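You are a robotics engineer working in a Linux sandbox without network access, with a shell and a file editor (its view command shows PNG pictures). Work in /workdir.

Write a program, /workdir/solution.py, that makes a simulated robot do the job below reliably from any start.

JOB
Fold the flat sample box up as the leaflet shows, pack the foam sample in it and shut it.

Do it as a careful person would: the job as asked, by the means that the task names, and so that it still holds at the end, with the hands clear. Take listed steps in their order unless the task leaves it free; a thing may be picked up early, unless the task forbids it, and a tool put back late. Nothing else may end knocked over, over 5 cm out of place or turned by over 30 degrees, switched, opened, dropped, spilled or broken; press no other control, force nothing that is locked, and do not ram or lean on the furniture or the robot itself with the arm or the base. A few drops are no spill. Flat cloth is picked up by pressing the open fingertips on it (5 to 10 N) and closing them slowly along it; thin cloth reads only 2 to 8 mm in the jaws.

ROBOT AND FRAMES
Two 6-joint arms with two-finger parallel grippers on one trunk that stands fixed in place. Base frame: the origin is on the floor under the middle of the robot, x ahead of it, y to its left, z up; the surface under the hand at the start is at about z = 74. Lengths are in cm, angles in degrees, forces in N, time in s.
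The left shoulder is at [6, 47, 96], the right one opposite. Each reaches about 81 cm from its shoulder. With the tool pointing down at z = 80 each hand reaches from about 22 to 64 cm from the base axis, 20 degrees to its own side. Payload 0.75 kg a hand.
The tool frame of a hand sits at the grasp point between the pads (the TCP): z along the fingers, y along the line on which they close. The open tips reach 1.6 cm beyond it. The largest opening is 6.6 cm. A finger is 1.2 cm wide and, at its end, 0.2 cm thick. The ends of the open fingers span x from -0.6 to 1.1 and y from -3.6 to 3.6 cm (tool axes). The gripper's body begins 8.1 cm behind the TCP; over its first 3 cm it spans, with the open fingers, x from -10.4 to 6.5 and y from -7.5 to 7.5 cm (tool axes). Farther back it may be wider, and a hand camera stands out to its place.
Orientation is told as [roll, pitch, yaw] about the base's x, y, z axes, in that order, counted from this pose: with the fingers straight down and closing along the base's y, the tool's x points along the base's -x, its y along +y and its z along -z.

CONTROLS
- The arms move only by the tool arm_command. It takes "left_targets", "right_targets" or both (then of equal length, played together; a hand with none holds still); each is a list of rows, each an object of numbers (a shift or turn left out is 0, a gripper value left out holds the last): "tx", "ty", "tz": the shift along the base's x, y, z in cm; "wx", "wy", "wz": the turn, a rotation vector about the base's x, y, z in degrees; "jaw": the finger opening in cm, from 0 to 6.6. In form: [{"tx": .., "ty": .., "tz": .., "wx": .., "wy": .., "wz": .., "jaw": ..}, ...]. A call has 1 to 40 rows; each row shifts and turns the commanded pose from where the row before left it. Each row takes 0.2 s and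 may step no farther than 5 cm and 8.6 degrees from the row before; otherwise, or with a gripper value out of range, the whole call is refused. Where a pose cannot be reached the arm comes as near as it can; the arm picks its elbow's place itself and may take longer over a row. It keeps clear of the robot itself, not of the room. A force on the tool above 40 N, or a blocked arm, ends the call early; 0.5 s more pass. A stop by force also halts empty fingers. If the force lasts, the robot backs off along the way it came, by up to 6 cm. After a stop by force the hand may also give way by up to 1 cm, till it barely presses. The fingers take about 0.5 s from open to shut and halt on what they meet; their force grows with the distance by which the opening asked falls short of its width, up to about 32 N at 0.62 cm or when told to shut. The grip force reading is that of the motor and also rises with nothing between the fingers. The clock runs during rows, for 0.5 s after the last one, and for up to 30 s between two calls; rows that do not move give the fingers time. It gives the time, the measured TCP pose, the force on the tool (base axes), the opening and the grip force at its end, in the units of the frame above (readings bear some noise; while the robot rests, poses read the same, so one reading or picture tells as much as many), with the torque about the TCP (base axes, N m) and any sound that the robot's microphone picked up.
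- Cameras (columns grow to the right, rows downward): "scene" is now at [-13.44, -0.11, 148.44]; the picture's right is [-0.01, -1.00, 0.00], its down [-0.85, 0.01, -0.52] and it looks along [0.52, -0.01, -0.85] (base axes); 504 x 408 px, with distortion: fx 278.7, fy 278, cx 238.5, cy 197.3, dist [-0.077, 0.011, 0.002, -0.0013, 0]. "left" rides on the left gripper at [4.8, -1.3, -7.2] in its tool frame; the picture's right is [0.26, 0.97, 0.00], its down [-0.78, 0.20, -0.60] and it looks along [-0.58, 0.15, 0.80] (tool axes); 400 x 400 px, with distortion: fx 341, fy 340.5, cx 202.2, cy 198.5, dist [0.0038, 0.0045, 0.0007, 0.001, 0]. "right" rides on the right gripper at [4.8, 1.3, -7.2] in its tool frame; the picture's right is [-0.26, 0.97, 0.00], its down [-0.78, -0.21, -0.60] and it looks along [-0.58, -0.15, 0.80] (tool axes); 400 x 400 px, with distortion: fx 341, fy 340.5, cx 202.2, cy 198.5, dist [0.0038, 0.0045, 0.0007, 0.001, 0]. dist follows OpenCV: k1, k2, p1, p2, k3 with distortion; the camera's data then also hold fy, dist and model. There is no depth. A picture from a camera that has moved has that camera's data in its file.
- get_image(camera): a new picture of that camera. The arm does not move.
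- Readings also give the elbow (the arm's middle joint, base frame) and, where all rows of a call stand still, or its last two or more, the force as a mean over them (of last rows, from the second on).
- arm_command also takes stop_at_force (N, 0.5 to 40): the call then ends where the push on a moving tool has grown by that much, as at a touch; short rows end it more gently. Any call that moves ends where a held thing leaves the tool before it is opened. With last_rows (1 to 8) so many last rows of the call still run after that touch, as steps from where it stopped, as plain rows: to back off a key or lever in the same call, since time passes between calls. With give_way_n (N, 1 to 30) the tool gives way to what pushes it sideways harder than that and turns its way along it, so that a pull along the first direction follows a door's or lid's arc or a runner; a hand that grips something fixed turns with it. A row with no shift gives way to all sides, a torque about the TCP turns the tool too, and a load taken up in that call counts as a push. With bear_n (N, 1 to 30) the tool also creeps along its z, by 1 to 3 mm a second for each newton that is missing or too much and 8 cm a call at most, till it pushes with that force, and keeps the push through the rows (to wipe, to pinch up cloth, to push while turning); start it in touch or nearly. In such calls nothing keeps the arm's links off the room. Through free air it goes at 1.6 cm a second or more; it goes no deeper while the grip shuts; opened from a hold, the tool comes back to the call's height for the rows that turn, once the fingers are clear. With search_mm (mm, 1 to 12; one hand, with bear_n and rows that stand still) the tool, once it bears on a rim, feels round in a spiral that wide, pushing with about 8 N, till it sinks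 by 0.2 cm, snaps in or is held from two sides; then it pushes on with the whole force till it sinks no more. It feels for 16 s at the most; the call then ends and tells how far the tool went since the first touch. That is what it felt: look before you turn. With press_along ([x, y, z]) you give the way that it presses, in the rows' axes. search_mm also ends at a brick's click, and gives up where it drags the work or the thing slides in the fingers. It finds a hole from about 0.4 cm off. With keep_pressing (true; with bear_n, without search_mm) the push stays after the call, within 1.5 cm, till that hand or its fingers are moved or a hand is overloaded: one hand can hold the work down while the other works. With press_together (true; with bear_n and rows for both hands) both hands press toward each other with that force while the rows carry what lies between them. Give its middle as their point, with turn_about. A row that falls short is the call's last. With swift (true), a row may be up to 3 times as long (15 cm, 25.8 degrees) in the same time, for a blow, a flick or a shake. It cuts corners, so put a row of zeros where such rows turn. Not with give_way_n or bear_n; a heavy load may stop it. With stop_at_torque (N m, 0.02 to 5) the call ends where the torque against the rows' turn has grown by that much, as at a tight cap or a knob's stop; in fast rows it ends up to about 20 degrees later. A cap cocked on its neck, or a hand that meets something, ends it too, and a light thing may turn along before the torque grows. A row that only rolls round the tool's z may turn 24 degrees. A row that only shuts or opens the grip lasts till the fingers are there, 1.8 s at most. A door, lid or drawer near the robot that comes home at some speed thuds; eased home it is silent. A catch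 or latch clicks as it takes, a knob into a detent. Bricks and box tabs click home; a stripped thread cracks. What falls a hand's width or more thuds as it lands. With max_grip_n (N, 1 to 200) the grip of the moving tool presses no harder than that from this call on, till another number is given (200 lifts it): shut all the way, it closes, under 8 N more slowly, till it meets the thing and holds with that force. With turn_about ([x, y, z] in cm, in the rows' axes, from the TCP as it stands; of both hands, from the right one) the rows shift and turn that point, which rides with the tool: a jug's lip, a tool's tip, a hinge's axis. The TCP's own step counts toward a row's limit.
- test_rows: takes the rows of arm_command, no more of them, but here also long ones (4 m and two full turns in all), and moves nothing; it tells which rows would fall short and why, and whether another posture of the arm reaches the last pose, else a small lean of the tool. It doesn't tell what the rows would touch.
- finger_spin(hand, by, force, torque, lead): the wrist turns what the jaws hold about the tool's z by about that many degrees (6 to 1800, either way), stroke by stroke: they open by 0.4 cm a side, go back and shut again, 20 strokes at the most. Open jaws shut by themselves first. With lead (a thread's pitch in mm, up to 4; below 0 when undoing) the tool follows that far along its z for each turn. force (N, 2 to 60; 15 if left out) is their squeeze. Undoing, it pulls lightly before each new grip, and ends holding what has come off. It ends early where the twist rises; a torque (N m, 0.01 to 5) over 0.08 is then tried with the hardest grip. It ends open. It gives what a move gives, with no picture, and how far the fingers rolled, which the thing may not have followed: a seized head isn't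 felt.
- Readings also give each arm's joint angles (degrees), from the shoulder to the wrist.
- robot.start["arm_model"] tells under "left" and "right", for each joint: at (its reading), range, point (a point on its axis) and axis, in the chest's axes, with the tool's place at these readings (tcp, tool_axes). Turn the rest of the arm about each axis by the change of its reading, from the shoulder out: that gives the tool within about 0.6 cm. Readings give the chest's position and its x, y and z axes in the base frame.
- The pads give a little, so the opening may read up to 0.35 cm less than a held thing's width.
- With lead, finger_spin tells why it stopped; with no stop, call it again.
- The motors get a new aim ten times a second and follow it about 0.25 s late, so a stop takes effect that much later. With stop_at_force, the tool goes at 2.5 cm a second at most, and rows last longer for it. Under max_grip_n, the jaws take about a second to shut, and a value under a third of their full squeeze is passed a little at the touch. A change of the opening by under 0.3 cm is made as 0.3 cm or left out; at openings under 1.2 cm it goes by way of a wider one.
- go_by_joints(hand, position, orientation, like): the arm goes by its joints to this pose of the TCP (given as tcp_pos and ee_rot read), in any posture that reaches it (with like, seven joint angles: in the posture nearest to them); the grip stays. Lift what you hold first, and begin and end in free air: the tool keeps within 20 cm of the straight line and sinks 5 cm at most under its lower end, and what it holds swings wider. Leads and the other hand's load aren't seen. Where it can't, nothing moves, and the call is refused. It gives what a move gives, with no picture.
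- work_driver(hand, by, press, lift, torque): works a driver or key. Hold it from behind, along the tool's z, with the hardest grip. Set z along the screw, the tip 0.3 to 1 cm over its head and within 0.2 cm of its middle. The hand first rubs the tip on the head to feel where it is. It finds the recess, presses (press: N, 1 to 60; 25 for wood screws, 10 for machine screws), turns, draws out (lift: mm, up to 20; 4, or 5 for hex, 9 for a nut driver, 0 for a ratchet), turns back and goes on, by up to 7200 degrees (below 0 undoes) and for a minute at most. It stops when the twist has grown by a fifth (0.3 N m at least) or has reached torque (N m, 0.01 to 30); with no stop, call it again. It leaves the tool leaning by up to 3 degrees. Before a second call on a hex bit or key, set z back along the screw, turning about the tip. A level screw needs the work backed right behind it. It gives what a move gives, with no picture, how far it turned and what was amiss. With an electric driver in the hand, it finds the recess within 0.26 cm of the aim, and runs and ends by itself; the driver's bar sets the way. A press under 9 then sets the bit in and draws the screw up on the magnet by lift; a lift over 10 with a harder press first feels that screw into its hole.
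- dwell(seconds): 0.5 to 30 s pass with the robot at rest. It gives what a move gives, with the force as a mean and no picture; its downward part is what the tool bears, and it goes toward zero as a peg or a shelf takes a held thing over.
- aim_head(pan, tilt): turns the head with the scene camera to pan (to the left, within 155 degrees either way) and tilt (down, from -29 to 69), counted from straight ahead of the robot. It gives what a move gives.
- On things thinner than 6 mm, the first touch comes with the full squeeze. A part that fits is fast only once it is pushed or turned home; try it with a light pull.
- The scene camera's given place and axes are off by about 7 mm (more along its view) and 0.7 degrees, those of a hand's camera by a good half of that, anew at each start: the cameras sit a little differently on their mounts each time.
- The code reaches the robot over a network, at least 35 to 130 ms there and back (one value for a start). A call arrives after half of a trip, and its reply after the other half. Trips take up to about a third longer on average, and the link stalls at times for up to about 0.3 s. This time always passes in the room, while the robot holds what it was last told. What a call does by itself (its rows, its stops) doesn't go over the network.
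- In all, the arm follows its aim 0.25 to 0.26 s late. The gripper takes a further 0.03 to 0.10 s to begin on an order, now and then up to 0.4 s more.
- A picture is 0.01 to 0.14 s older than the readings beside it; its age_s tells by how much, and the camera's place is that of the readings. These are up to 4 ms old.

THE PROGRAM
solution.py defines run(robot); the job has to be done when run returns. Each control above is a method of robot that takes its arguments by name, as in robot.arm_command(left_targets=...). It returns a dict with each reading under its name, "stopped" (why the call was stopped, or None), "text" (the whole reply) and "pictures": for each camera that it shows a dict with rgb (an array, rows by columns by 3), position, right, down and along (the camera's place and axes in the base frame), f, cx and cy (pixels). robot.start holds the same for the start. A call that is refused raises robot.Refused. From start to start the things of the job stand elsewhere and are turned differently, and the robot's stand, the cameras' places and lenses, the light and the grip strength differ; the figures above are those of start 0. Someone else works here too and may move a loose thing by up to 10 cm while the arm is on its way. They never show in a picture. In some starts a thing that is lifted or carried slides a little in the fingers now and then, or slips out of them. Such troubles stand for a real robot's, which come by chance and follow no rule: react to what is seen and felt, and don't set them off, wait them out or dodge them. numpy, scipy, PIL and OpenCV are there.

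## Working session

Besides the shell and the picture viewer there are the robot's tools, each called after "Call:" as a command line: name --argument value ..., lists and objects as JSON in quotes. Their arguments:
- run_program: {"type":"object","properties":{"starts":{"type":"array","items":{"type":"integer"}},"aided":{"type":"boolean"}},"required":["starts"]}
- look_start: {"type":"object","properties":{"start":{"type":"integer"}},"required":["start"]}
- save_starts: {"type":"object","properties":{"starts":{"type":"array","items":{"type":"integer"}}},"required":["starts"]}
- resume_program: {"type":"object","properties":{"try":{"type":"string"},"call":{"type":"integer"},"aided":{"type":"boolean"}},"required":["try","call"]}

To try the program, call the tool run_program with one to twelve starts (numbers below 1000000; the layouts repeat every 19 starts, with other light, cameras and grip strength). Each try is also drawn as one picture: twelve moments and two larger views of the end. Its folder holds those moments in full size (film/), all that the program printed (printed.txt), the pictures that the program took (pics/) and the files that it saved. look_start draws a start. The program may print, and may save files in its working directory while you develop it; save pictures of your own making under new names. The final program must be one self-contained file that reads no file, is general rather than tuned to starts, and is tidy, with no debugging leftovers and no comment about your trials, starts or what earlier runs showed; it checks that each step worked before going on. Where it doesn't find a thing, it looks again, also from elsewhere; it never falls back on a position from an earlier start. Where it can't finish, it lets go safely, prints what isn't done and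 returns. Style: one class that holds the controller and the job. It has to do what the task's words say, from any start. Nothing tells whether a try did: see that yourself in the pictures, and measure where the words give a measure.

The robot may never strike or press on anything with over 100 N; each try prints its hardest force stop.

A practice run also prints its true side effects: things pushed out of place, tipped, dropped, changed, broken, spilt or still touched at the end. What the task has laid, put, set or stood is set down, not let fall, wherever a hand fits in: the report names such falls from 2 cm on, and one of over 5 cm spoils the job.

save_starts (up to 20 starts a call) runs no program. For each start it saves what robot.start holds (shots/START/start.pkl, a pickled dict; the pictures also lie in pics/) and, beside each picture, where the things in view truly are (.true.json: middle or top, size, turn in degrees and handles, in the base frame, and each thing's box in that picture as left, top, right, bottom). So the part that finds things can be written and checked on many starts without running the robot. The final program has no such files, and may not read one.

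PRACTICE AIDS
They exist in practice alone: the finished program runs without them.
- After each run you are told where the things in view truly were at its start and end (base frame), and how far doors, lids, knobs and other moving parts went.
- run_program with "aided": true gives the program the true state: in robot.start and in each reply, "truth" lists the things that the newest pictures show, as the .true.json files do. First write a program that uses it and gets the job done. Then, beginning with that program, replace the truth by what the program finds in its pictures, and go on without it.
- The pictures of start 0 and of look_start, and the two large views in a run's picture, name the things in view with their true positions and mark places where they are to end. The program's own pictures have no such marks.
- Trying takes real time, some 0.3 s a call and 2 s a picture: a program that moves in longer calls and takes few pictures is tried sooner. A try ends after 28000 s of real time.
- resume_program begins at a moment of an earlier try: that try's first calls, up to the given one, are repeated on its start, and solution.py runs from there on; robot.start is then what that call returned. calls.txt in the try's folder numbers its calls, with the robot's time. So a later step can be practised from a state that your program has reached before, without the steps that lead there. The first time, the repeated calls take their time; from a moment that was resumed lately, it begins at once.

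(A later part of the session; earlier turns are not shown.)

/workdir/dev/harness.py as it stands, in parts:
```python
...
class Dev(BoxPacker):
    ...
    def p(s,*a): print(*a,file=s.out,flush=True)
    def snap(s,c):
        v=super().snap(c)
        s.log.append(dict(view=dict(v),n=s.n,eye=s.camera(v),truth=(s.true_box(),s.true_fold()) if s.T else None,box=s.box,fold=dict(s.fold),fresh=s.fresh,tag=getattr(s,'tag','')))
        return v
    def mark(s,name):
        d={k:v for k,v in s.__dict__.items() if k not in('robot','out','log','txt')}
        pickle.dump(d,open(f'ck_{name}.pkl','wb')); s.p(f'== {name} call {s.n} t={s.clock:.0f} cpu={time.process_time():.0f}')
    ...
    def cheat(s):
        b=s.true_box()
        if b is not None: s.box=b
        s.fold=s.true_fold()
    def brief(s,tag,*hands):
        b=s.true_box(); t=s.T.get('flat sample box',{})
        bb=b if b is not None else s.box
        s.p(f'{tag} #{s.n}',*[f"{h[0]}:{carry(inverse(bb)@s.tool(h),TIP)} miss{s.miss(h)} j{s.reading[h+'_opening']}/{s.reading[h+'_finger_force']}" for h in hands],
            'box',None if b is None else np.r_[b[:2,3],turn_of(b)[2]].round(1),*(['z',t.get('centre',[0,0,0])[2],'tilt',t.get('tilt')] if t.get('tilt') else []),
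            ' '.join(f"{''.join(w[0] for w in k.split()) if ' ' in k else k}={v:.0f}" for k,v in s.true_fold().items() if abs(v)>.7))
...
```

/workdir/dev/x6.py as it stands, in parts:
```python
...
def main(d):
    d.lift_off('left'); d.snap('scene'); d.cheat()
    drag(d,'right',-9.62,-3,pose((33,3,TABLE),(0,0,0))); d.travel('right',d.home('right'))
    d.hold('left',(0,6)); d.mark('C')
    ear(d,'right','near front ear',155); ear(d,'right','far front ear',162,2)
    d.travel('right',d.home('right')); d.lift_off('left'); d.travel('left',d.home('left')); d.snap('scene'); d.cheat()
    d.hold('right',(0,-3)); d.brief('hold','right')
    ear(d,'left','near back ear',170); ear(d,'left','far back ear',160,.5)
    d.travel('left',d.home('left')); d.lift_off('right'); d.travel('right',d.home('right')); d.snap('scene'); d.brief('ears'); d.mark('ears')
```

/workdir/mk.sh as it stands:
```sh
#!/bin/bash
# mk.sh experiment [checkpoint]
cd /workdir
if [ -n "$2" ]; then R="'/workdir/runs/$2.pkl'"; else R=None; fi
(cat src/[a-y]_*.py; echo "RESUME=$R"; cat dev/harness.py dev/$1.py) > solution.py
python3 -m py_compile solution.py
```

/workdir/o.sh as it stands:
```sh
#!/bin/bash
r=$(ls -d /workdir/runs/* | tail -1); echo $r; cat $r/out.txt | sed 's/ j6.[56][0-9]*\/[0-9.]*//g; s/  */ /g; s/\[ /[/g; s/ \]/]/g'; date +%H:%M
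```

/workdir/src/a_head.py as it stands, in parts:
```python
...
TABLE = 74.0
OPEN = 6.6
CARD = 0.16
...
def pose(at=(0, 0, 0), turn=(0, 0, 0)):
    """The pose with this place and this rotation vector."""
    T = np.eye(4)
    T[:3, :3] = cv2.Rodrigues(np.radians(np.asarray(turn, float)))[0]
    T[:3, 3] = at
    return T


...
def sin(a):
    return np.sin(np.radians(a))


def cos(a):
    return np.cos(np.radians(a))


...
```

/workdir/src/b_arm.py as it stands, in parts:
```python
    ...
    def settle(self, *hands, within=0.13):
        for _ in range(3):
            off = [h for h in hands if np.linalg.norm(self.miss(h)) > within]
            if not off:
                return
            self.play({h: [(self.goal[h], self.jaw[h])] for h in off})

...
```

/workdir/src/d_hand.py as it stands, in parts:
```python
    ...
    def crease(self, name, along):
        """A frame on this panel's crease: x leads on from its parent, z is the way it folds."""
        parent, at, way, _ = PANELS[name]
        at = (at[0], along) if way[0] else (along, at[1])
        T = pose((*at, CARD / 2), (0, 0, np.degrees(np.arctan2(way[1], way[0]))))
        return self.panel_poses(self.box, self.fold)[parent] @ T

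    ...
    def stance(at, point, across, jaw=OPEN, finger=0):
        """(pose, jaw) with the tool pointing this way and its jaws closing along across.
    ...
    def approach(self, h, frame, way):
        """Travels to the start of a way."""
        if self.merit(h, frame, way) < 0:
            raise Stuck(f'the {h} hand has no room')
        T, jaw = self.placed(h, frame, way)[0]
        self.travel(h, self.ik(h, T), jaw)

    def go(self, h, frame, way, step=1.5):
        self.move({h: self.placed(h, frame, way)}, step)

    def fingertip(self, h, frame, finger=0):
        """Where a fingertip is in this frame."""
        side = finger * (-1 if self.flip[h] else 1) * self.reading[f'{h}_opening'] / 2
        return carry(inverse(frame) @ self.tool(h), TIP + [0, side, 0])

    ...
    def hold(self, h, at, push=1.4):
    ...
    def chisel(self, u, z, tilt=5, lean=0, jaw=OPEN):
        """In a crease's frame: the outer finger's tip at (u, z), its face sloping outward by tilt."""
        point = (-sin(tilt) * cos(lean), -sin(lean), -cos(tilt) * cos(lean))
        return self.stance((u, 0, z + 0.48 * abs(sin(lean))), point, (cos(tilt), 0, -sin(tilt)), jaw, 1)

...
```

```bash
cd /workdir; cat src/c_eye.py
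```

```text
    # ------------------------------------------------------------------ the card's shape

    def cut_edges(self):
        """Samples along the outlines of all panels, with their outward directions."""
        points, normals, owners = [], [], []
        self.sides = np.zeros((len(NAMES), 7, 3))
        for k, name in enumerate(NAMES):
            outline = np.array(PANELS[name][3], float)
            for i, (a, b) in enumerate(zip(outline, np.roll(outline, -1, 0))):
                length, out = np.linalg.norm(b - a), unit([b[1] - a[1], a[0] - b[0]])
                self.sides[k, i] = *out, -out @ a
                for f in np.linspace(0.3, length - 0.3, int(length / 0.55)) / length:
                    p = a + f * (b - a)
                    if not (p[1] < -19.8 and 3.2 < abs(p[0]) < 7.4):    # the tabs
                        points.append((*p, CARD / 2))
                        normals.append((*out, 0))
                        owners.append(k)
        self.samples, self.normals, self.owners = np.array(points), np.array(normals), np.array(owners)

    @staticmethod
    def panel_poses(box, fold):
        """For each panel, the pose that takes it from the flat card to where it is."""
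        poses = {}
        for name, (parent, at, way, _) in PANELS.items():
            if parent is None:
                poses[name] = box
                continue
            crease = np.array([*at, CARD / 2])
            T = pose(turn=fold[name] * np.array([way[1], -way[0], 0]))
            T[:3, 3] = crease - T[:3, :3] @ crease
            poses[name] = poses[parent] @ T
        return poses

    def edge_points(self, box, fold):
        """The samples in the room, their outward directions and their panels' normals."""
        T = np.array(list(self.panel_poses(box, fold).values()))[self.owners]
        return (np.einsum('nij,nj->ni', T[:, :3, :3], self.samples) + T[:, :3, 3],
                np.einsum('nij,nj->ni', T[:, :3, :3], self.normals), T[:, :3, 2])

    def hits(self, box, fold, eye, points):
        """For the rays from the eye through these points: at how many times that distance each panel is met."""
        back = inverse(np.array(list(self.panel_poses(box, fold).values())))
        origin = back[:, :3, :3] @ eye + back[:, :3, 3]
        ray = (points - eye) @ np.swapaxes(back[:, :3, :3], 1, 2)
        far = (CARD / 2 - origin[:, None, 2]) / np.where(ray[..., 2] == 0, 1e-9, ray[..., 2])
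        met = origin[:, None] + far[..., None] * ray
        met[..., 2] = 1
        within = (met @ np.swapaxes(self.sides, 1, 2)).max(-1) <= 0
        return np.where(within & (far > 0), far, np.inf).T

    # ------------------------------------------------------------------ cameras

    def snap(self, camera):
        view = dict(self.robot.get_image(camera=camera)['pictures'][camera], name=camera)
        if camera in HANDS:
            view['q'], view['jaw'] = self.q[camera].copy(), self.reading[f'{camera}_opening']
        return view

    @staticmethod
    def hand_camera(h, mount):
        """A hand camera's pose in its tool's frame."""
        s = SIGN[h]
        T = pose((4.81, -1.29 * s, -7.17))
        T[:3, :3] = Rotation.from_matrix(np.transpose([(0.2558 * s, 0.9667, 0), (-0.776, 0.2053 * s, -0.5964),
                                                       (-0.5765, 0.1528 * s, 0.8027)])).as_matrix()
        return T @ pose(mount[3:], mount[:3])

    def camera(self, view, mount=None, offset=None):
        """The true pose of the camera that took this view."""
        name = view['name']
        mount = self.mount[name] if mount is None else mount
        if name in HANDS:
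            q = view['q'] + (self.offset[name] if offset is None else offset)
            return self.fk(name, q) @ self.hand_camera(name, mount)
        axes = np.transpose([view['right'], view['down'], view['along']])
        return pose(view['position'], turn_of(axes)) @ pose(mount[3:], mount[:3])

    @staticmethod
    def project(view, eye, points):
        """Pixels of these points; those far outside the lens's field come out as nan."""
        p = (np.asarray(points, float) - eye[:3, 3]) @ eye[:3, :3]
        depth = np.where(p[..., 2] > 0.6 * np.hypot(p[..., 0], p[..., 1]), p[..., 2], np.nan)
        x, y = p[..., 0] / depth, p[..., 1] / depth
        k1, k2, p1, p2, k3 = view['dist']
        r = x * x + y * y
        return np.stack([view['f'] * (x * k + 2 * p1 * x * y + p2 * (r + 2 * x * x)) + view['cx'],
                         view['fy'] * (y * k + p1 * (r + 2 * y * y) + 2 * p2 * x * y) + view['cy']], -1)

    @staticmethod
    def sample(image, pixels):
        """The image's values at these pixels (a grid of them); nan outside it."""
        pixels = np.nan_to_num(pixels, nan=-9).astype(np.float32)
        return cv2.remap(image, pixels[..., 0], pixels[..., 1], cv2.INTER_LINEAR, borderValue=(np.nan,) * 3)

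    @staticmethod
    def redness(view):
        """Red less green: well over zero on the card, well under it on the table, near it on all else."""
        if 'redness' not in view:
            rgb = view['rgb'].astype(np.float32)
            view['redness'] = cv2.GaussianBlur(rgb[..., 0] - rgb[..., 1], (0, 0), 0.6)
        return view['redness']

    def plan_view(self, view, image, height=0.0):
        """The image laid on a level plane: rows are x from 0, columns y from -70, two to the cm."""
        x, y = np.meshgrid(np.arange(0, 95, 0.5), np.arange(-70, 85, 0.5), indexing='ij')
        return self.sample(image, self.project(view, self.camera(view), np.stack([x, y, 0 * x + TABLE + height], -1)))

    # ------------------------------------------------------------------ the flat card as a target

    def find_flat(self, view):
        """The pose of the flat card in a scene view, or None."""
        red = np.nan_to_num(self.plan_view(view, self.redness(view)))
        seen = np.pad((red > 10).astype(np.float32) - (red < -8), 80)
        best = (0,)
        for yaw in range(0, 360, 4):
            shape = np.zeros((161, 161), np.uint8)
            for *_, outline in PANELS.values():
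                corners = 80 + 2 * np.array(outline) @ spin(2, yaw)[:2, :2].T
                cv2.fillPoly(shape, [np.round(corners[:, ::-1] * 16).astype(np.int32)], 1, shift=4)
            template = 2 * shape.astype(np.float32) - cv2.dilate(shape, np.ones((13, 13)))
            _, score, _, (column, row) = cv2.minMaxLoc(cv2.matchTemplate(seen, template, cv2.TM_CCORR))
            best = max(best, (score / shape.sum(), row / 2, column / 2 - 70, yaw))
        return pose((best[1], best[2], TABLE), (0, 0, best[3])) if best[0] > 0.55 else None

    def outline_edges(self, view, eye, points, outward, reach):
        """Where the card meets the table within reach (pixels) of these points, along the outline's normals."""
        at = self.project(view, eye, points)
        along = unit(self.project(view, eye, points + 0.01 * np.cross([0, 0, 1], outward)) - at)
        normal = along[:, ::-1] * [-1, 1]
        steps = np.arange(-reach - 3, reach + 3.01, 0.5)
        red = self.sample(self.redness(view), at[:, None] + steps[:, None] * normal[:, None])
        drop = np.where((red[:, :-12] > 8) & (red[:, 12:] < -8), red[:, 4:-8] - red[:, 8:-4], -1)
        first = np.nan_to_num(drop, nan=-1).argmax(1)
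        ramp = np.take_along_axis(red, first[:, None] + np.arange(13), 1)
        with np.errstate(all='ignore'):
            share = np.clip((ramp - ramp[:, -1:]) / (ramp[:, :1] - ramp[:, -1:]), 0, 1)
        edge = steps[first] + (share.sum(1) - 0.5) / 2
        found = (drop[np.arange(len(first)), first] > 5) & np.isfinite(edge)
        return points[found], (at + edge[:, None] * normal)[found], normal[found]

    def flat_outline(self):
        """The samples on the outline of the flat card as a whole, on its upper face."""
        flat = dict.fromkeys(NAMES, 0.0)
        beyond = self.hits(np.eye(4), flat, np.array([0, 0, 99.0]), self.samples + 0.4 * self.normals)
        free = np.isinf(beyond).all(1)
        return self.samples[free] + [0, 0, CARD / 2], self.normals[free]

    def sight_flat(self, view, reaches):
        """The camera's pose in the flat card's frame and a matrix that weighs errors in it, or None."""
        guess = inverse(self.box) @ self.camera(view)
        outline = self.flat_outline()
        x, prior = np.zeros(6), np.diag(1 / np.array([3.5, 3.5, 3.5, 1, 1, 1]) ** 2)
        for reach in reaches:
            points, pixels, normals = self.outline_edges(view, guess @ pose(x[3:], x[:3]), *outline, reach)
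            if len(points) < 20:
                return None

            def errors(x):
                return ((self.project(view, guess @ pose(x[3:], x[:3]), points) - pixels) * normals).sum(1)

            for i in range(3):
                e = errors(x)
                J = np.transpose([(errors(x + 0.001 * d) - e) / 0.001 for d in np.eye(6)])
                weight = 0.25 / (e ** 2 + max(reach / 4 / (1 + i), 0.4) ** 2)
                known = J.T @ (J * weight[:, None])
                x -= np.linalg.solve(known + prior, J.T @ (weight * e) + prior @ x)
        if np.mean(np.abs(e) < 1) < 0.8:
            return None
        spread = inverse(known + 1e-4 * np.eye(6)) + np.diag([0.12] * 3 + [0.06] * 3) ** 2
        return guess @ pose(x[3:], x[:3]), np.linalg.cholesky(inverse(spread)).T

    # ------------------------------------------------------------------ calibration

    @staticmethod
    def finger_outline():
        """Points on the outline of the open fingers as their camera sees them, in tool axes."""
        points = [(x, 3.3, 1.6) for x in np.linspace(-0.04, 0.63, 5)]
        points += [(-0.184 - 0.35 * d, 3.3 + 0.091 * d, 1.6 - d) for d in np.linspace(0.3, 3, 7)]
        points += [(0.776 + 0.222 * d, 3.497 + 0.373 * d, 1.6 - d) for d in np.linspace(0.3, 1.7, 5)]
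        return np.r_[points, np.multiply(points, [1, -1, 1])]

    def finger_distances(self, h):
        """For each pixel, its distance from the outline of what stayed dark in all of this hand's views."""
        light = cv2.GaussianBlur(self.backdrop[h], (0, 0), 0.8)
        dark = cv2.morphologyEx((light < 0.45 * np.median(light[:200])).astype(np.uint8), cv2.MORPH_OPEN, np.ones((3, 3)))
        _, labels, stats, _ = cv2.connectedComponentsWithStats(dark)
        dark = (stats[:, 4] > 4000)[labels] & (labels > 0)
        return np.where(dark, 0.5 - distance_transform_edt(dark), distance_transform_edt(~dark) - 0.5)

    def add_sighting(self, view, place):
        """Uses a view of the flat card, lying at its place of this number, for the calibration."""
        name = view['name']
        if name in HANDS and view['jaw'] > OPEN - 0.05:
            self.backdrop[name] = np.maximum(self.backdrop.get(name, 0), view['rgb'].max(2))
        sighting = self.sight_flat(view, (40, 25, 15, 8, 4, 3, 3) if name in HANDS else (8, 4, 3, 2))
        if sighting is not None:
            self.sightings.append((view, place, *sighting))
        return sighting is not None

    def calibrate(self):
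        """Fits the cameras' mounts, the joints' offsets and the card's places to all sightings."""
        places = sorted({s[1] for s in self.sightings})
        views = {s[0]['name']: s[0] for s in self.sightings}
        fingers = {h: self.finger_distances(h) for h in self.backdrop if h in views}
        outline = self.finger_outline()
        joints, hand, head = [1.2, 1.2, 1.2, 3, 3, 3], [0.25] * 3 + [0.33] * 3, [0.6] * 3 + [0.6, 0.6, 1]

        def unpack(x):
            cards = {p: pose((*c[:2], TABLE), (0, 0, c[2])) for p, c in zip(places, x[30:].reshape(-1, 3))}
            return dict(zip(HANDS + ('scene',), x[12:30].reshape(3, 6))), dict(zip(HANDS, x[:12].reshape(2, 6))), cards

        def errors(x):
            mounts, offsets, cards = unpack(x)
            out = [x[:30] / np.r_[joints, joints, hand, hand, head]]
            for view, place, seen, weight in self.sightings:
                D = inverse(cards[place] @ seen) @ self.camera(view, mounts[view['name']], offsets.get(view['name']))
                e = weight @ np.r_[np.degrees(cv2.Rodrigues(D[:3, :3])[0][:, 0]), D[:3, 3]]
                out.append(e / (1 + e @ e / 25) ** 0.25)
            for h, distances in fingers.items():
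                pixels = self.project(views[h], self.hand_camera(h, mounts[h]), outline)
                e = map_coordinates(distances, np.nan_to_num(pixels).T[::-1], order=1, mode='nearest')
                out.append(0.3 * e / (1 + e * e) ** 0.25)
            return np.concatenate(out)

        cards = {place: self.camera(view) @ inverse(seen) for view, place, seen, _ in self.sightings[::-1]}
        x = np.concatenate([*self.offset.values(), *self.mount.values(),
                            *[(*cards[p][:2, 3], turn_of(cards[p])[2]) for p in places]])
        fit = least_squares(errors, x, max_nfev=12, ftol=1e-3)
        self.mount, offsets, cards = unpack(fit.x)
        for h in HANDS:
            self.goal[h] = self.goal[h] + offsets[h] - self.offset[h]
        self.offset, self.box = offsets, cards[places[-1]]
        return fit

    def lookouts(self, h):
        """Joint angles from which this hand has a good view of the flat card's outline."""
        rng, found = np.random.default_rng(0), []
        outline = carry(self.box, self.flat_outline()[0])
        outline = outline[outline[:, 0] > PLATFORM[0] + 3]
        view = dict(f=1, fy=1, cx=0, cy=0, dist=np.zeros(5))
        for _ in range(1500):
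            at = carry(self.box, rng.uniform((-14, -28, 8), (14, 22, 20)))
            lean = rng.uniform(-25, 25, 2) - (15 * SIGN[h], 0)
            q = self.ik(h, pose(at, (*lean, 0)) @ pose(turn=(0, 0, rng.uniform(-180, 180))) @ pose(turn=(0, 180, 0)))
            if self.leeway(h, q) < 10:
                continue
            u, v = self.project(view, self.fk(h, q) @ self.hand_camera(h, self.mount[h]), outline).T
            seen = outline[(np.maximum(np.abs(u), np.abs(v)) < 0.55) & ((v < -0.3) | (np.abs(u) < 0.2)), :2]
            if len(seen) > 50 and np.linalg.eigvalsh(np.cov(seen.T))[0] > 8 and self.room(h, q, transit=True) > 4:
                found.append(q)
        return np.array(found)

    def survey(self, h, place, count):
        """Looks at the flat card with this hand from poses that differ as much as may be."""
        choices = self.lookouts(h)
        if not len(choices):
            return
        weights = np.array([1.5, 1.5, 1, 1, 1, 0.35])
        taken = [s[0]['q'] for s in self.sightings if s[0]['name'] == h]
        picks = []
        for _ in range(count):
            if taken + picks:
                apart = np.linalg.norm((choices[:, None] - np.array(taken + picks)) * weights, axis=-1).min(1)
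            else:
                apart = self.fk(h, choices)[:, 2, 3]
            picks.append(choices[apart.argmax()])
        while picks:
            q = picks.pop(int(np.argmin(np.linalg.norm(np.array(picks) - self.goal[h], axis=1))))
            self.travel(h, q, OPEN)
            if self.add_sighting(self.snap(h), place):
                self.calibrate()
```

```bash
cd /workdir; ls runs/022_start4 runs/022_start4/film runs/022_start4/pics; cat runs/022_start4/out.txt; ls pics | head -50
```

```text
runs/022_start4:
calls.txt
ck_C.pkl
film
film.png
log.pkl
out.txt
pics
printed.txt
solution.py
texts.txt

runs/022_start4/film:
00_218s.png
01_218s.png
02_218s.png
03_220s.png
04_220s.png
05_232s.png
06_232s.png
07_232s.png
08_232s.png
09_246s.png
10_246s.png
11_250s.png

runs/022_start4/pics:
134_scene.json
134_scene.png
136_scene.json
136_scene.png
149_scene.json
149_scene.png
pinch #111 r:[-9.51 -3.27  2.39] miss[0.1  0.13 0.11] j0.08/32.5 box [38.8  3.2 11.1] fs=84 ns=90 nfe=-6 nbe=-6
dragged #117 r:[-9.16 -3.38  8.13] miss[-0.15 -0.05 -0.13] j3.99/0.0 box [32.7  3.5  0.1] fs=84 ns=85 nfe=-6 nbe=-6
== C call 125 t=250 cpu=1
near front ear merit -0.9342900059524077
Traceback (most recent call last):
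  File "solution.py", line 798, in run
    try: main(d)
         ~~~~^^^
  File "solution.py", line 821, in main
    ear(d,'right','near front ear',155); ear(d,'right','far front ear',162,2)
    ~~~^^^^^^^^^^^^^^^^^^^^^^^^^^^^^^^^
  File "solution.py", line 808, in ear
    d.approach(h,F,way); d.go(h,F,W([a],3)); d.settle(h); d.go(h,F,W([a])); d.brief('start',h)
    ~~~~~~~~~~^^^^^^^^^
  File "solution.py", line 679, in approach
    raise Stuck(f'the {h} hand has no room')
<run_path>.Stuck: the right hand has no room

end 125 249.7
```

View /workdir/start0/pics/000_scene.png

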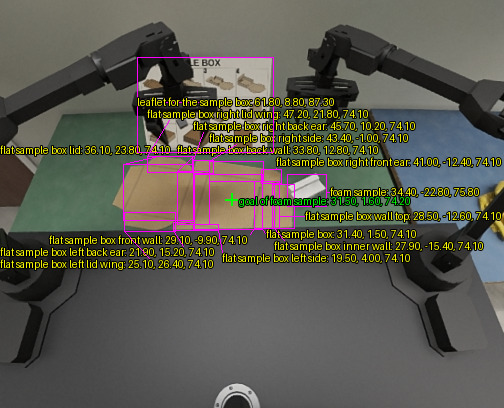

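View /workdir/runs/022_start4/film/11_250s.png

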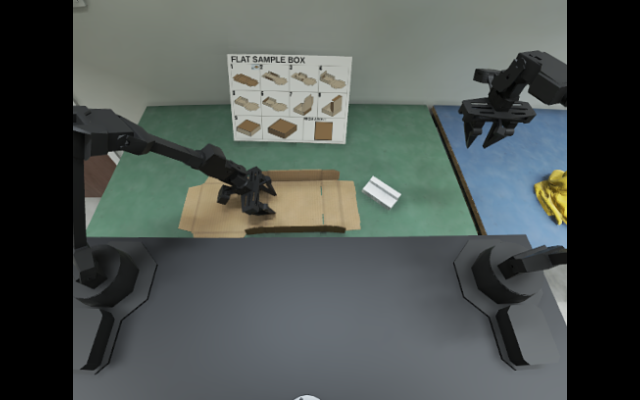

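```bash
cd /workdir; python3 - <<'E'
import json,glob
t=json.load(open(glob.glob('shots/4/pics/*scene.true.json')[0]))
t=t if isinstance(t,list) else t.get('things',t)
for x in t: print(x)
E
tail -n 30 runs/022_start4/texts.txt | cut -c1-600
```

```text
{'name': 'flat sample box', 'centre': [36.2, 4.1, 74.1], 'size': [19.2, 17.9, 0.2], 'yaw': 10.0, 'tilt': 0, 'foot_top_z': [74.0, 74.2], 'box': [139, 154, 214, 222]}
{'name': 'foam sample', 'centre': [36.8, -24.4, 75.7], 'size': [11.0, 5.6, 3.4], 'yaw': 47.0, 'tilt': 0, 'foot_top_z': [74.0, 77.4], 'box': [243, 145, 281, 175]}
{'name': 'flat sample box inside', 'top': [36.2, 4.3, 74.2], 'size': [16.6, 14.6], 'yaw': 10.0}
{'name': 'flat sample box inner wall', 'centre': [39.2, -12.8, 74.1], 'handles': [[39.5, -14.5, 74.1]], 'moves': 'turns', 'axis': [-0.98, -0.18, 0.0], 'pivot': [38.8, -10.3, 74.1], 'now': -0.0, 'shut_open': [90.0, 0.0], 'box': [207, 143, 245, 191]}
{'name': 'flat sample box left front ear', 'centre': [26.2, -9.5, 74.1], 'handles': [[27.7, -11.5, 74.1]], 'moves': 'turns', 'axis': [-0.98, -0.18, 0.0], 'pivot': [25.7, -6.6, 74.1], 'now': -0.0, 'shut_open': [90.0, 0.0], 'box': [214, 192, 237, 212]}
{'name': 'flat sample box wall top', 'centre': [38.7, -10.0, 74.1], 'moves': 'turns', 'axis': [-0.98, -0.18, 0.0], 'pivot': [38.7, -9.8, 74.1], 'now': -0.0, 'shut_open': [90.0, 0.0], 'box': [205, 148, 230, 192]}
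{'name': 'flat sample box front wall', 'centre': [38.2, -7.3, 74.1], 'moves': 'turns', 'axis': [-0.98, -0.18, 0.0], 'pivot': [37.8, -4.7, 74.1], 'now': -0.0, 'shut_open': [90.0, 0.0], 'box': [191, 148, 230, 198]}
{'name': 'flat sample box back wall', 'centre': [34.1, 15.5, 74.1], 'moves': 'turns', 'axis': [0.98, 0.18, 0.0], 'pivot': [34.6, 13.0, 74.1], 'now': -0.0, 'shut_open': [90.0, 0.0], 'box': [123, 173, 157, 230]}
{'name': 'flat sample box left back ear', 'centre': [22.2, 13.3, 74.1], 'handles': [[22.8, 15.6, 74.1]], 'moves': 'turns', 'axis': [0.98, 0.18, 0.0], 'pivot': [22.6, 10.5, 74.1], 'now': 0.0, 'shut_open': [90.0, 0.0], 'box': [140, 222, 162, 235]}
{'name': 'flat sample box lid', 'centre': [32.1, 26.5, 74.1], 'moves': 'turns', 'axis': [0.98, 0.18, 0.0], 'pivot': [33.7, 18.1, 74.1], 'now': 0.0, 'shut_open': [90.0, 0.0], 'box': [70, 179, 140, 251]}
{'name': 'flat sample box right back ear', 'centre': [46.1, 17.6, 74.1], 'handles': [[45.3, 19.6, 74.1]], 'moves': 'turns', 'axis': [0.98, 0.18, 0.0], 'pivot': [46.7, 14.9, 74.1], 'now': 0.0, 'shut_open': [90.0, 0.0], 'box': [120, 162, 139, 179]}
{'name': 'flat sample box left side', 'centre': [24.2, 2.0, 74.1], 'moves': 'turns', 'axis': [-0.18, 0.98, 0.0], 'pivot': [26.7, 2.4, 74.1], 'now': 0.0, 'shut_open': [90.0, 0.0], 'box': [159, 198, 220, 231]}
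{'name': 'flat sample box left lid wing', 'centre': [20.9, 24.9, 74.1], 'handles': [[19.1, 25.8, 74.1]], 'moves': 'turns', 'axis': [-0.18, 0.98, 0.0], 'pivot': [23.0, 24.9, 74.1], 'now': 0.0, 'shut_open': [90.0, 0.0], 'box': [96, 229, 138, 247]}
{'name': 'flat sample box right side', 'centre': [48.2, 6.3, 74.1], 'moves': 'turns', 'axis': [0.18, -0.98, 0.0], 'pivot': [45.6, 5.8, 74.1], 'now': 0.0, 'shut_open': [90.0, 0.0], 'box': [135, 143, 190, 173]}
{'name': 'flat sample box right front ear', 'centre': [50.2, -5.2, 74.1], 'handles': [[50.2, -7.5, 74.1]], 'moves': 'turns', 'axis': [-0.98, -0.18, 0.0], 'pivot': [49.8, -2.3, 74.1], 'now': -0.0, 'shut_open': [90.0, 0.0], 'box': [185, 139, 206, 153]}
{'name': 'flat sample box right lid wing', 'centre': [43.2, 28.9, 74.1], 'handles': [[44.6, 30.4, 74.1]], 'moves': 'turns', 'axis': [0.18, -0.98, 0.0], 'pivot': [41.2, 28.2, 74.1], 'now': 0.0, 'shut_open': [90.0, 0.0], 'box': [71, 176, 122, 200]}
right_moment: [0.07, -0.09, -0.04]
right_opening: 3.99
right_finger_force: 0.0
right_joint angles: [17.3, -18.7, 0.0, 113.0, -3.9, 82.3, 14.7]
right_elbow: [2.2, -48.19, 126.28]
left joints allow a turn about the tool's z of: [240.0, -100.0]
chest position: [-0.01, -0.01, 95.99]
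chest axes: [[1.0, 0.0, 0.0001], [0.0, 1.0, 0.0], [-0.0001, 0.0, 1.0]]
head pan, tilt: [0.0, 56.0]
125 arm_command clock: 249.7
left_tcp_pos: [32.88, 10.48, 75.48]
left_ee_rot: [-1.0, 31.6, 88.2]
left_force: [0.5, 0.1, 14.7]
left_moment: [-0.06, -0.19, -0.07]
left_opening: 6.57
left_finger_force: 0.1
left_joint angles: [44.1, 33.2, 0.0, 114.6, 69.1, 23.8, 69.8]
left_elbow: [21.41, 32.11, 117.9]
right_tcp_pos: [32.29, -40.21, 104.16]
right_ee_rot: [-2.9, -4.3, 3.0]
right_force: [3.6, 1.8, 0.3]
right_moment: [0.06, -0.09, 0.0]
right_opening: 3.99
right_finger_force: 0.0
right_joint angles: [17.3, -18.7, 0.0, 113.0, -3.9, 82.3, 14.7]
right_elbow: [2.2, -48.19, 126.28]
left joints allow a turn about the tool's z of: [240.0, -100.0]
chest position: [-0.01, -0.01, 95.99]
chest axes: [[1.0, 0.0, 0.0001], [0.0, 1.0, 0.0001], [-0.0001, -0.0001, 1.0]]
head pan, tilt: [0.0, 56.0]
```

```bash
cd /workdir; sed -i 's/pose((33,3,TABLE),(0,0,0))/pose((36.3,2,TABLE),(0,0,0))/' dev/x6.py; ./mk.sh x6 020_start4/ck_sides
```

```text
(no output)
```

Call:
resume_program --try "020_start4" --call 103 --aided true

```text
start 4: the program ran to its end; ended at 380 s after 62 calls; force stops 0; side effects: none; picture: runs/023_start4/film.png
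truly, at the start (base frame, cm): flat sample box middle [36.2, 4.1, 74.1], turned 10.0 degrees; foam sample middle [36.8, -24.4, 75.7], turned 47.0 degrees; flat sample box inside top [36.2, 4.3, 74.2], turned 10.0 degrees; flat sample box inner wall middle [39.2, -12.8, 74.1], turned to -0.0 degrees (shut 90.0, open 0.0); flat sample box left front ear middle [26.2, -9.5, 74.1], turned to -0.0 degrees (shut 90.0, open 0.0); flat sample box wall top middle [38.7, -10.0, 74.1], turned to -0.0 degrees (shut 90.0, open 0.0); flat sample box front wall middle [38.2, -7.3, 74.1], turned to -0.0 degrees (shut 90.0, open 0.0); flat sample box back wall middle [34.1, 15.5, 74.1], turned to -0.0 degrees (shut 90.0, open 0.0); flat sample box left back ear middle [22.2, 13.3, 74.1], turned to 0.0 degrees (shut 90.0, open 0.0); flat sample box lid middle [32.1, 26.5, 74.1], turned to 0.0 degrees (shut 90.0, open 0.0); flat sample box right back ear middle [46.1, 17.6, 74.1], turned to 0.0 degrees (shut 90.0, open 0.0); flat sample box left side middle [24.2, 2.0, 74.1], turned to 0.0 degrees (shut 90.0, open 0.0); flat sample box left lid wing middle [20.9, 24.9, 74.1], turned to 0.0 degrees (shut 90.0, open 0.0); flat sample box right side middle [48.2, 6.3, 74.1], turned to 0.0 degrees (shut 90.0, open 0.0); flat sample box right front ear middle [50.2, -5.2, 74.1], turned to -0.0 degrees (shut 90.0, open 0.0); flat sample box right lid wing middle [43.2, 28.9, 74.1], turned to 0.0 degrees (shut 90.0, open 0.0)
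truly, at the end (base frame, cm): flat sample box middle [36.4, 2.1, 74.1], turned 0.0 degrees; foam sample middle [36.8, -24.4, 75.7], turned 47.0 degrees; flat sample box inside top [36.4, 2.2, 74.2], turned 0.0 degrees; flat sample box lid flap middle [36.6, 35.7, 74.1], turned to 0.0 degrees (shut 90.0, open 0.0); flat sample box left lid wing middle [25.2, 25.3, 74.1], turned to 0.1 degrees (shut 90.0, open 0.0); flat sample box lid middle [36.5, 24.9, 74.1], turned to 0.0 degrees (shut 90.0, open 0.0); flat sample box right lid wing middle [47.8, 25.2, 74.1], turned to 0.1 degrees (shut 90.0, open 0.0); flat sample box inner wall middle [36.3, -15.1, 74.1], turned to -0.0 degrees (shut 90.0, open 0.0); flat sample box left back ear middle [29.4, 10.7, 76.9], turned to 93.1 degrees (shut 90.0, open 0.0); flat sample box back wall middle [36.5, 13.7, 74.1], turned to -0.0 degrees (shut 90.0, open 0.0); flat sample box wall top middle [36.3, -12.3, 74.1], turned to -0.0 degrees (shut 90.0, open 0.0); flat sample box right back ear middle [43.6, 11.0, 76.9], turned to 85.3 degrees (shut 90.0, open 0.0); flat sample box front wall middle [36.3, -9.5, 74.1], turned to 0.0 degrees (shut 90.0, open 0.0); flat sample box right front ear middle [43.3, -7.0, 77.0], turned to 83.3 degrees (shut 90.0, open 0.0)
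truly, parts that move: flat sample box inner wall turns from 90 (shut) to 0 (open) degrees: -0 at the start, -0 to -0 on the way, -0 at the end; flat sample box left front ear turns from 90 (shut) to 0 (open) degrees: -0 at the start, -7 to 154.1 on the way, 82 at the end; flat sample box wall top turns from 90 (shut) to 0 (open) degrees: -0 at the start, -0 to -0 on the way, -0 at the end; flat sample box front wall turns from 90 (shut) to 0 (open) degrees: -0 at the start, -0 to 0.6 on the way, 0 at the end; flat sample box back wall turns from 90 (shut) to 0 (open) degrees: -0 at the start, -0.8 to 0.5 on the way, -0 at the end; flat sample box left back ear turns from 90 (shut) to 0 (open) degrees: 0 at the start, -5.9 to 162.1 on the way, 93.1 at the end; flat sample box lid turns from 90 (shut) to 0 (open) degrees: 0 at the start, -0.2 to 0.2 on the way, 0 at the end; flat sample box right back ear turns from 90 (shut) to 0 (open) degrees: 0 at the start, -0.7 to 156 on the way, 85.3 at the end
```

```bash
cd /workdir; ./o.sh
```

```text
/workdir/runs/023_start4
pinch #109 r:[-9.53 -3.03 2.6] miss[-0.14 0.04 -0.1] j0.08/32.8 box [39.1 3.1 11.1] z 74.2 tilt 1 fs=84 ns=89 nfe=-6 nbe=-6
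dragged #114 r:[-9.29 -3.1 7.94] miss[-0.16 -0.06 0.06] j3.99/0.1 box [36.1 2.2 0.4] fs=84 ns=85 nfe=-6 nbe=-6
== C call 120 t=245 cpu=1
near front ear merit 2.5271983324942804
start #124 r:[-10.2 -12.06 3.36] miss[-0.13 -0.09 0.02] j0.08/33.3 box [36.3 2. 0.6] fs=84 ns=86 nfe=-7 nbe=-6
 #125 r:[-6.51 -8.91 3.57] miss[0.06 0.28 0.01] j0.08/33.4 box [36.3 1.9 0.4] fs=84 ns=87 nfe=90 nbe=-6
 #126 r:[-8.31 -5.99 3.43] miss[-0.14 0.51 0.05] j0.08/32.9 box [36.3 2. 0.4] fs=84 ns=87 nfe=154 nbe=-6
held #127 r:[-8.26 -5.96 3.43] miss[-0.19 0.39 0.04] j0.08/33.1 box [36.3 2. 0.1] fs=84 ns=86 nfe=154 nbe=-6
free #128 r:[-6.96 -8.1 8.56] miss[0.22 -0.67 -0.29] j2.51/0.1 box [36.4 2.1 0.3] fs=84 ns=85 nfe=90 nbe=-6
far front ear merit 2.0154517019784777
start #132 r:[9.78 -12.34 3.4] miss[0.09 0.09 -0.01] j0.08/32.5 box [36.4 2. -0.] fs=88 ns=85 nfe=90 nbe=-6
 #133 r:[6.32 -8.88 3.42] miss[0.03 0.15 0.16] j0.08/33.5 box [36.4 2. -0.2] fs=86 ffe=89 ns=85 nfe=90 nbe=-6
 #134 r:[8.57 -5.58 3.27] miss[0.11 0.14 0.18] j0.11/33.1 box [36.4 2. 0.1] fs=84 ffe=156 ns=85 nfe=90 nbe=-6
held #135 r:[8.66 -5.54 3.37] miss[0.02 0.1 0.08] j0.15/33.0 box [36.4 2. 0.1] fs=84 ffe=156 ns=85 nfe=90 nbe=-6
free #136 r:[6.48 -8.48 8.29] miss[0.02 -0.31 -0.02] j2.47/0.0 box [36.5 2. 0.1] fs=84 ffe=88 ns=85 nfe=90 nbe=-6
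hold #144 r:[0.46 -2.75 0.51] miss[-0.03 -0.25 -0.1] box [36. 2.1 -0.5] fs=84 ffe=85 ns=85 nfe=86 nbe=-6
near back ear merit 2.34793268821892
start #150 l:[-10.1 12.11 3.48] miss[-0.07 -0. -0.11] j0.08/33.0 box [36. 2.1 -0.5] fs=84 ffe=85 ns=87 nfe=86 nbe=-6
 #151 l:[-6.1 8.52 3.74] miss[-0.22 0.1 -0.16] j0.08/33.1 box [36. 2.1 -0.5] fs=84 ffe=85 ns=86 nfe=86 nbe=90
 #152 l:[-8.83 4.98 3.64] miss[-0.34 0. -0.21] j0.15/33.1 box [35.9 2.2 -1.1] fs=84 ffe=85 ns=83 nfe=86 nbe=162
held #153 l:[-8.95 5.01 3.63] miss[-0.28 -0.11 -0.2] j0.19/33.0 box [35.9 2.2 -1.4] fs=84 ffe=85 ns=82 nfe=86 nbe=162
free #154 l:[-7.01 8.2 8.31] miss[0.43 0.17 -0.04] j2.47/0.1 box [35.9 2.3 -1.3] fs=84 ffe=85 ns=86 nfe=85 nbe=93
far back ear merit 3.412086608324617
start #157 l:[9.9 12.21 3.2] miss[-0.07 -0.09 0.2] j0.08/33.3 box [35.9 2.3 -1.3] fs=87 ffe=85 ns=86 nfe=85 nbe=93
 #158 l:[6.2 8.54 3.44] miss[0.1 0.08 0.14] j0.08/33.4 box [35.9 2.3 -1.3] fs=86 ffe=85 fbe=90 ns=86 nfe=85 nbe=93
 #159 l:[8.39 5.17 3.31] miss[0.23 0.08 0.15] j0.11/33.3 box [35.9 2.3 -1.1] fs=86 ffe=85 fbe=156 ns=86 nfe=85 nbe=93
held #160 l:[8.43 5.16 3.29] miss[0.18 0.1 0.17] j0.11/32.9 box [35.9 2.3 -1.1] fs=85 ffe=85 fbe=156 ns=86 nfe=85 nbe=93
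free #161 l:[6.89 8.65 8.38] miss[-0.32 -0.09 -0.1] j2.47/0.2 box [35.9 2.3 -1.1] fs=84 ffe=85 fbe=85 ns=86 nfe=85 nbe=93
ears #165 box [35.8 2.1 -0.8] fs=84 ffe=83 fbe=85 ns=85 nfe=82 nbe=93
== ears call 165 t=380 cpu=2
end 165 380.1
20:03
```

```bash
cd /workdir; cat > dev/x7.py <<'E'
def main(d):
    F=d.T['foam sample']; d.foam=pose((36.8,-24.4,TABLE),(0,0,47)); h='right'
    G=lambda z,j:d.stance((0,0,z),np.array([0,0,-1.]),(0,1,0),j)
    d.approach(h,d.foam,[G(12,OPEN),G(1,OPEN)]); d.snap(h)
    d.go(h,d.foam,[G(5,OPEN)]); d.settle(h); d.snap(h)
    d.go(h,d.foam,[G(.8,OPEN)],1); d.brief('at',h)
    for j in (5.4,5.0,4.6):
        d.go(h,d.foam,[G(.8,j)]); d.brief('grip',h)
    d.go(h,d.foam,[G(5,4.6)]); d.brief('up',h); d.snap(h)
    P=pose((46,-31,TABLE),(0,0,0))
    d.go(h,P,[G(5,4.6),G(.8,4.6)]); d.settle(h); d.go(h,P,[G(.8,OPEN),G(8,OPEN)]); d.foam=P; d.snap('scene'); d.p(d.T['foam sample']); d.cheat()
    d.hold('left',(0,5)); d.brief('hold','left'); d.mark('D')
    name='front'; L=10.8
    Fr=d.crease(name,0)
    d.approach(h,Fr,[d.chisel(L+.8,6),d.chisel(L+.8,0)])
    d.go(h,Fr,[d.chisel(L+.8,.6)]); d.settle(h); d.pressing[h]=.4
    d.go(h,Fr,[d.chisel(L+.8,-CARD/2)],.5); d.go(h,Fr,[d.chisel(L-.9,-CARD/2)],.5); del d.pressing[h]; d.brief('pre',h); d.snap(h)
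    for a in (4,8,14,20,26,32):
        d.go(h,Fr,[d.chisel((L-.9)*cos(a),L*sin(a)-CARD/2)],.2); d.brief(f'a={a}',h); d.p(d.fingertip(h,Fr,1))
    d.snap(h); d.go(h,Fr,[d.chisel(L+.8,L*sin(32))]); d.brief('off',h); d.snap('scene'); d.brief('off',h); d.mark('pried')
E
./mk.sh x7 023_start4/ck_ears
```

```text
(no output)
```

Call:
resume_program --try "023_start4" --call 165 --aided true

```text
start 4: the program ran to its end; ended at 412 s after 26 calls; force stops 1, the hardest at 40 N; side effects: sample box right back ear is still touched; sample box left back ear is still touched; picture: runs/024_start4/film.png
truly, at the start (base frame, cm): flat sample box middle [36.2, 4.1, 74.1], turned 10.0 degrees; foam sample middle [36.8, -24.4, 75.7], turned 47.0 degrees; flat sample box inside top [36.2, 4.3, 74.2], turned 10.0 degrees; flat sample box inner wall middle [39.2, -12.8, 74.1], turned to -0.0 degrees (shut 90.0, open 0.0); flat sample box left front ear middle [26.2, -9.5, 74.1], turned to -0.0 degrees (shut 90.0, open 0.0); flat sample box wall top middle [38.7, -10.0, 74.1], turned to -0.0 degrees (shut 90.0, open 0.0); flat sample box front wall middle [38.2, -7.3, 74.1], turned to -0.0 degrees (shut 90.0, open 0.0); flat sample box back wall middle [34.1, 15.5, 74.1], turned to -0.0 degrees (shut 90.0, open 0.0); flat sample box left back ear middle [22.2, 13.3, 74.1], turned to 0.0 degrees (shut 90.0, open 0.0); flat sample box lid middle [32.1, 26.5, 74.1], turned to 0.0 degrees (shut 90.0, open 0.0); flat sample box right back ear middle [46.1, 17.6, 74.1], turned to 0.0 degrees (shut 90.0, open 0.0); flat sample box left side middle [24.2, 2.0, 74.1], turned to 0.0 degrees (shut 90.0, open 0.0); flat sample box left lid wing middle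 [20.9, 24.9, 74.1], turned to 0.0 degrees (shut 90.0, open 0.0); flat sample box right side middle [48.2, 6.3, 74.1], turned to 0.0 degrees (shut 90.0, open 0.0); flat sample box right front ear middle [50.2, -5.2, 74.1], turned to -0.0 degrees (shut 90.0, open 0.0); flat sample box right lid wing middle [43.2, 28.9, 74.1], turned to 0.0 degrees (shut 90.0, open 0.0)
truly, at the end (base frame, cm): flat sample box middle [36.4, 2.1, 74.1], turned -1.0 degrees; foam sample middle [37.0, -24.6, 75.7], turned 47.0 degrees; flat sample box inside top [36.4, 2.2, 74.2], turned -1.0 degrees; flat sample box back wall middle [36.5, 13.7, 74.1], turned to 0.2 degrees (shut 90.0, open 0.0); flat sample box left back ear middle [29.7, 10.7, 76.6], turned to 93.7 degrees (shut 90.0, open 0.0); flat sample box right side middle [46.0, 2.0, 76.7], turned to 89.7 degrees (shut 90.0, open 0.0); flat sample box left side middle [26.8, 2.2, 76.7], turned to 91.3 degrees (shut 90.0, open 0.0); flat sample box right front ear middle [43.0, -7.0, 76.7], turned to 83.2 degrees (shut 90.0, open 0.0); flat sample box front wall middle [36.2, -9.5, 74.1], turned to -0.0 degrees (shut 90.0, open 0.0); flat sample box lid middle [36.6, 24.9, 74.1], turned to -0.2 degrees (shut 90.0, open 0.0); flat sample box wall top middle [36.2, -12.3, 74.1], turned to 0.5 degrees (shut 90.0, open 0.0); flat sample box right lid wing middle [48.0, 25.1, 74.1], turned to 0.1 degrees (shut 90.0, open 0.0); flat sample box left lid wing middle [25.3, 25.4, 74.1], turned to 0.1 degrees (shut 90.0, open 0.0); flat sample box inner wall middle [36.1, -15.1, 74.1], turned to 0.4 degrees (shut 90.0, open 0.0); flat sample box lid flap middle [36.8, 35.7, 74.1], turned to 0.0 degrees (shut 90.0, open 0.0); leaflet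 for the sample box middle [70.5, 5.5, 87.3], turned -93.0 degrees
truly, parts that move: flat sample box inner wall turns from 90 (shut) to 0 (open) degrees: -0 at the start, -0 to 0.4 on the way, 0.4 at the end; flat sample box left front ear turns from 90 (shut) to 0 (open) degrees: -0 at the start, -7 to 154.1 on the way, 82 at the end; flat sample box wall top turns from 90 (shut) to 0 (open) degrees: -0 at the start, -0 to 0.5 on the way, 0.5 at the end; flat sample box front wall turns from 90 (shut) to 0 (open) degrees: -0 at the start, -1.2 to 0.6 on the way, -0 at the end; flat sample box back wall turns from 90 (shut) to 0 (open) degrees: -0 at the start, -0.8 to 0.5 on the way, 0.2 at the end; flat sample box left back ear turns from 90 (shut) to 0 (open) degrees: 0 at the start, -5.9 to 162.1 on the way, 93.7 at the end; flat sample box lid turns from 90 (shut) to 0 (open) degrees: 0 at the start, -0.2 to 0.2 on the way, -0.2 at the end; flat sample box right back ear turns from 90 (shut) to 0 (open) degrees: 0 at the start, 0 to 91.6 on the way, 91.6 at the end
EXC
```

```bash
cd /workdir; ./o.sh; cat dev/mont.py; ls runs/024_start4/pics
```

```text
/workdir/runs/024_start4
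at #173 r:[1.55 -26.41 1.41] miss[-0.12 -0.06 -0.61] box [35.8 2.1 -1.] fs=84 ffe=83 fbe=85 ns=85 nfe=82 nbe=93
grip #174 r:[1.5 -26.26 1.07] miss[-0.07 -0.2 -0.27] j5.43/1.3 box [35.8 2.1 -1.] fs=84 ffe=83 fbe=85 ns=85 nfe=82 nbe=93
grip #175 r:[1.44 -26.21 1.06] miss[-0.02 -0.25 -0.26] j5.21/5.6 box [35.8 2.1 -1.] fs=84 ffe=83 fbe=85 ns=85 nfe=82 nbe=93
grip #176 r:[1.59 -26.32 0.99] miss[-0.16 -0.14 -0.19] j4.86/9.0 box [35.8 2.1 -1.] fs=84 ffe=83 fbe=85 ns=85 nfe=82 nbe=93
up #177 r:[1.51 -26.82 3.96] miss[-0.07 0.36 1.04] j4.6/0.0 box [35.8 2.1 -1.] fs=84 ffe=83 fbe=85 ns=85 nfe=82 nbe=93
{'name': 'foam sample', 'centre': [37.0, -24.6, 75.7], 'size': [11.0, 5.6, 3.4], 'yaw': 47.0, 'tilt': 0, 'foot_top_z': [74.0, 77.4]}
Traceback (most recent call last):
 File "solution.py", line 798, in run
 try: main(d)
 ~~~~^^^
 File "solution.py", line 814, in main
 d.hold('left',(0,5)); d.brief('hold','left'); d.mark('D')
 ~~~~~~^^^^^^^^^^^^^^
 File "solution.py", line 704, in hold
 self.play({h: [(self.goal[h], OPEN)]})
 ~~~~~~~~~^^^^^^^^^^^^^^^^^^^^^^^^^^^^^
 File "solution.py", line 245, in play
 raise Stuck(f'a move ended early: {trouble}')
<run_path>.Stuck: a move ended early: stopped in row 1 (left hand): the force on the tool passed its limit at 40 N (the readings are from after the stop); the commanded pose is now the measured one

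end 191 412.0
20:09
import sys,glob
from PIL import Image, ImageDraw
def mont(fs,out='/tmp/a.png',cols=5,sz=400):
    ims=[Image.open(f).convert('RGB') for f in fs]
    ims=[i.resize((sz,int(sz*i.height/i.width)),Image.LANCZOS) for i in ims]
    h=max(i.height for i in ims); rows=(len(ims)+cols-1)//cols
    W=Image.new('RGB',(sz*min(cols,len(ims)),h*rows))
    for k,(f,i) in enumerate(zip(fs,ims)):
        ImageDraw.Draw(i).text((3,3),f.split('/')[-1][:-4],fill=(255,255,0)); W.paste(i,((k%cols)*sz,(k//cols)*h))
    W.save(out)
if __name__=='__main__':
    mont(sys.argv[3:],cols=int(sys.argv[1]),sz=int(sys.argv[2]))
205_scene.json
205_scene.png
207_right.json
207_right.png
212_right.json
212_right.png
218_right.json
218_right.png
225_scene.json
225_scene.png
```

```bash
cd /workdir; python3 dev/mont.py 3 420 runs/024_start4/pics/2{07,12,18}_right.png runs/024_start4/pics/225_scene.png runs/024_start4/film/1[01]*
```

```text
(no output)
```

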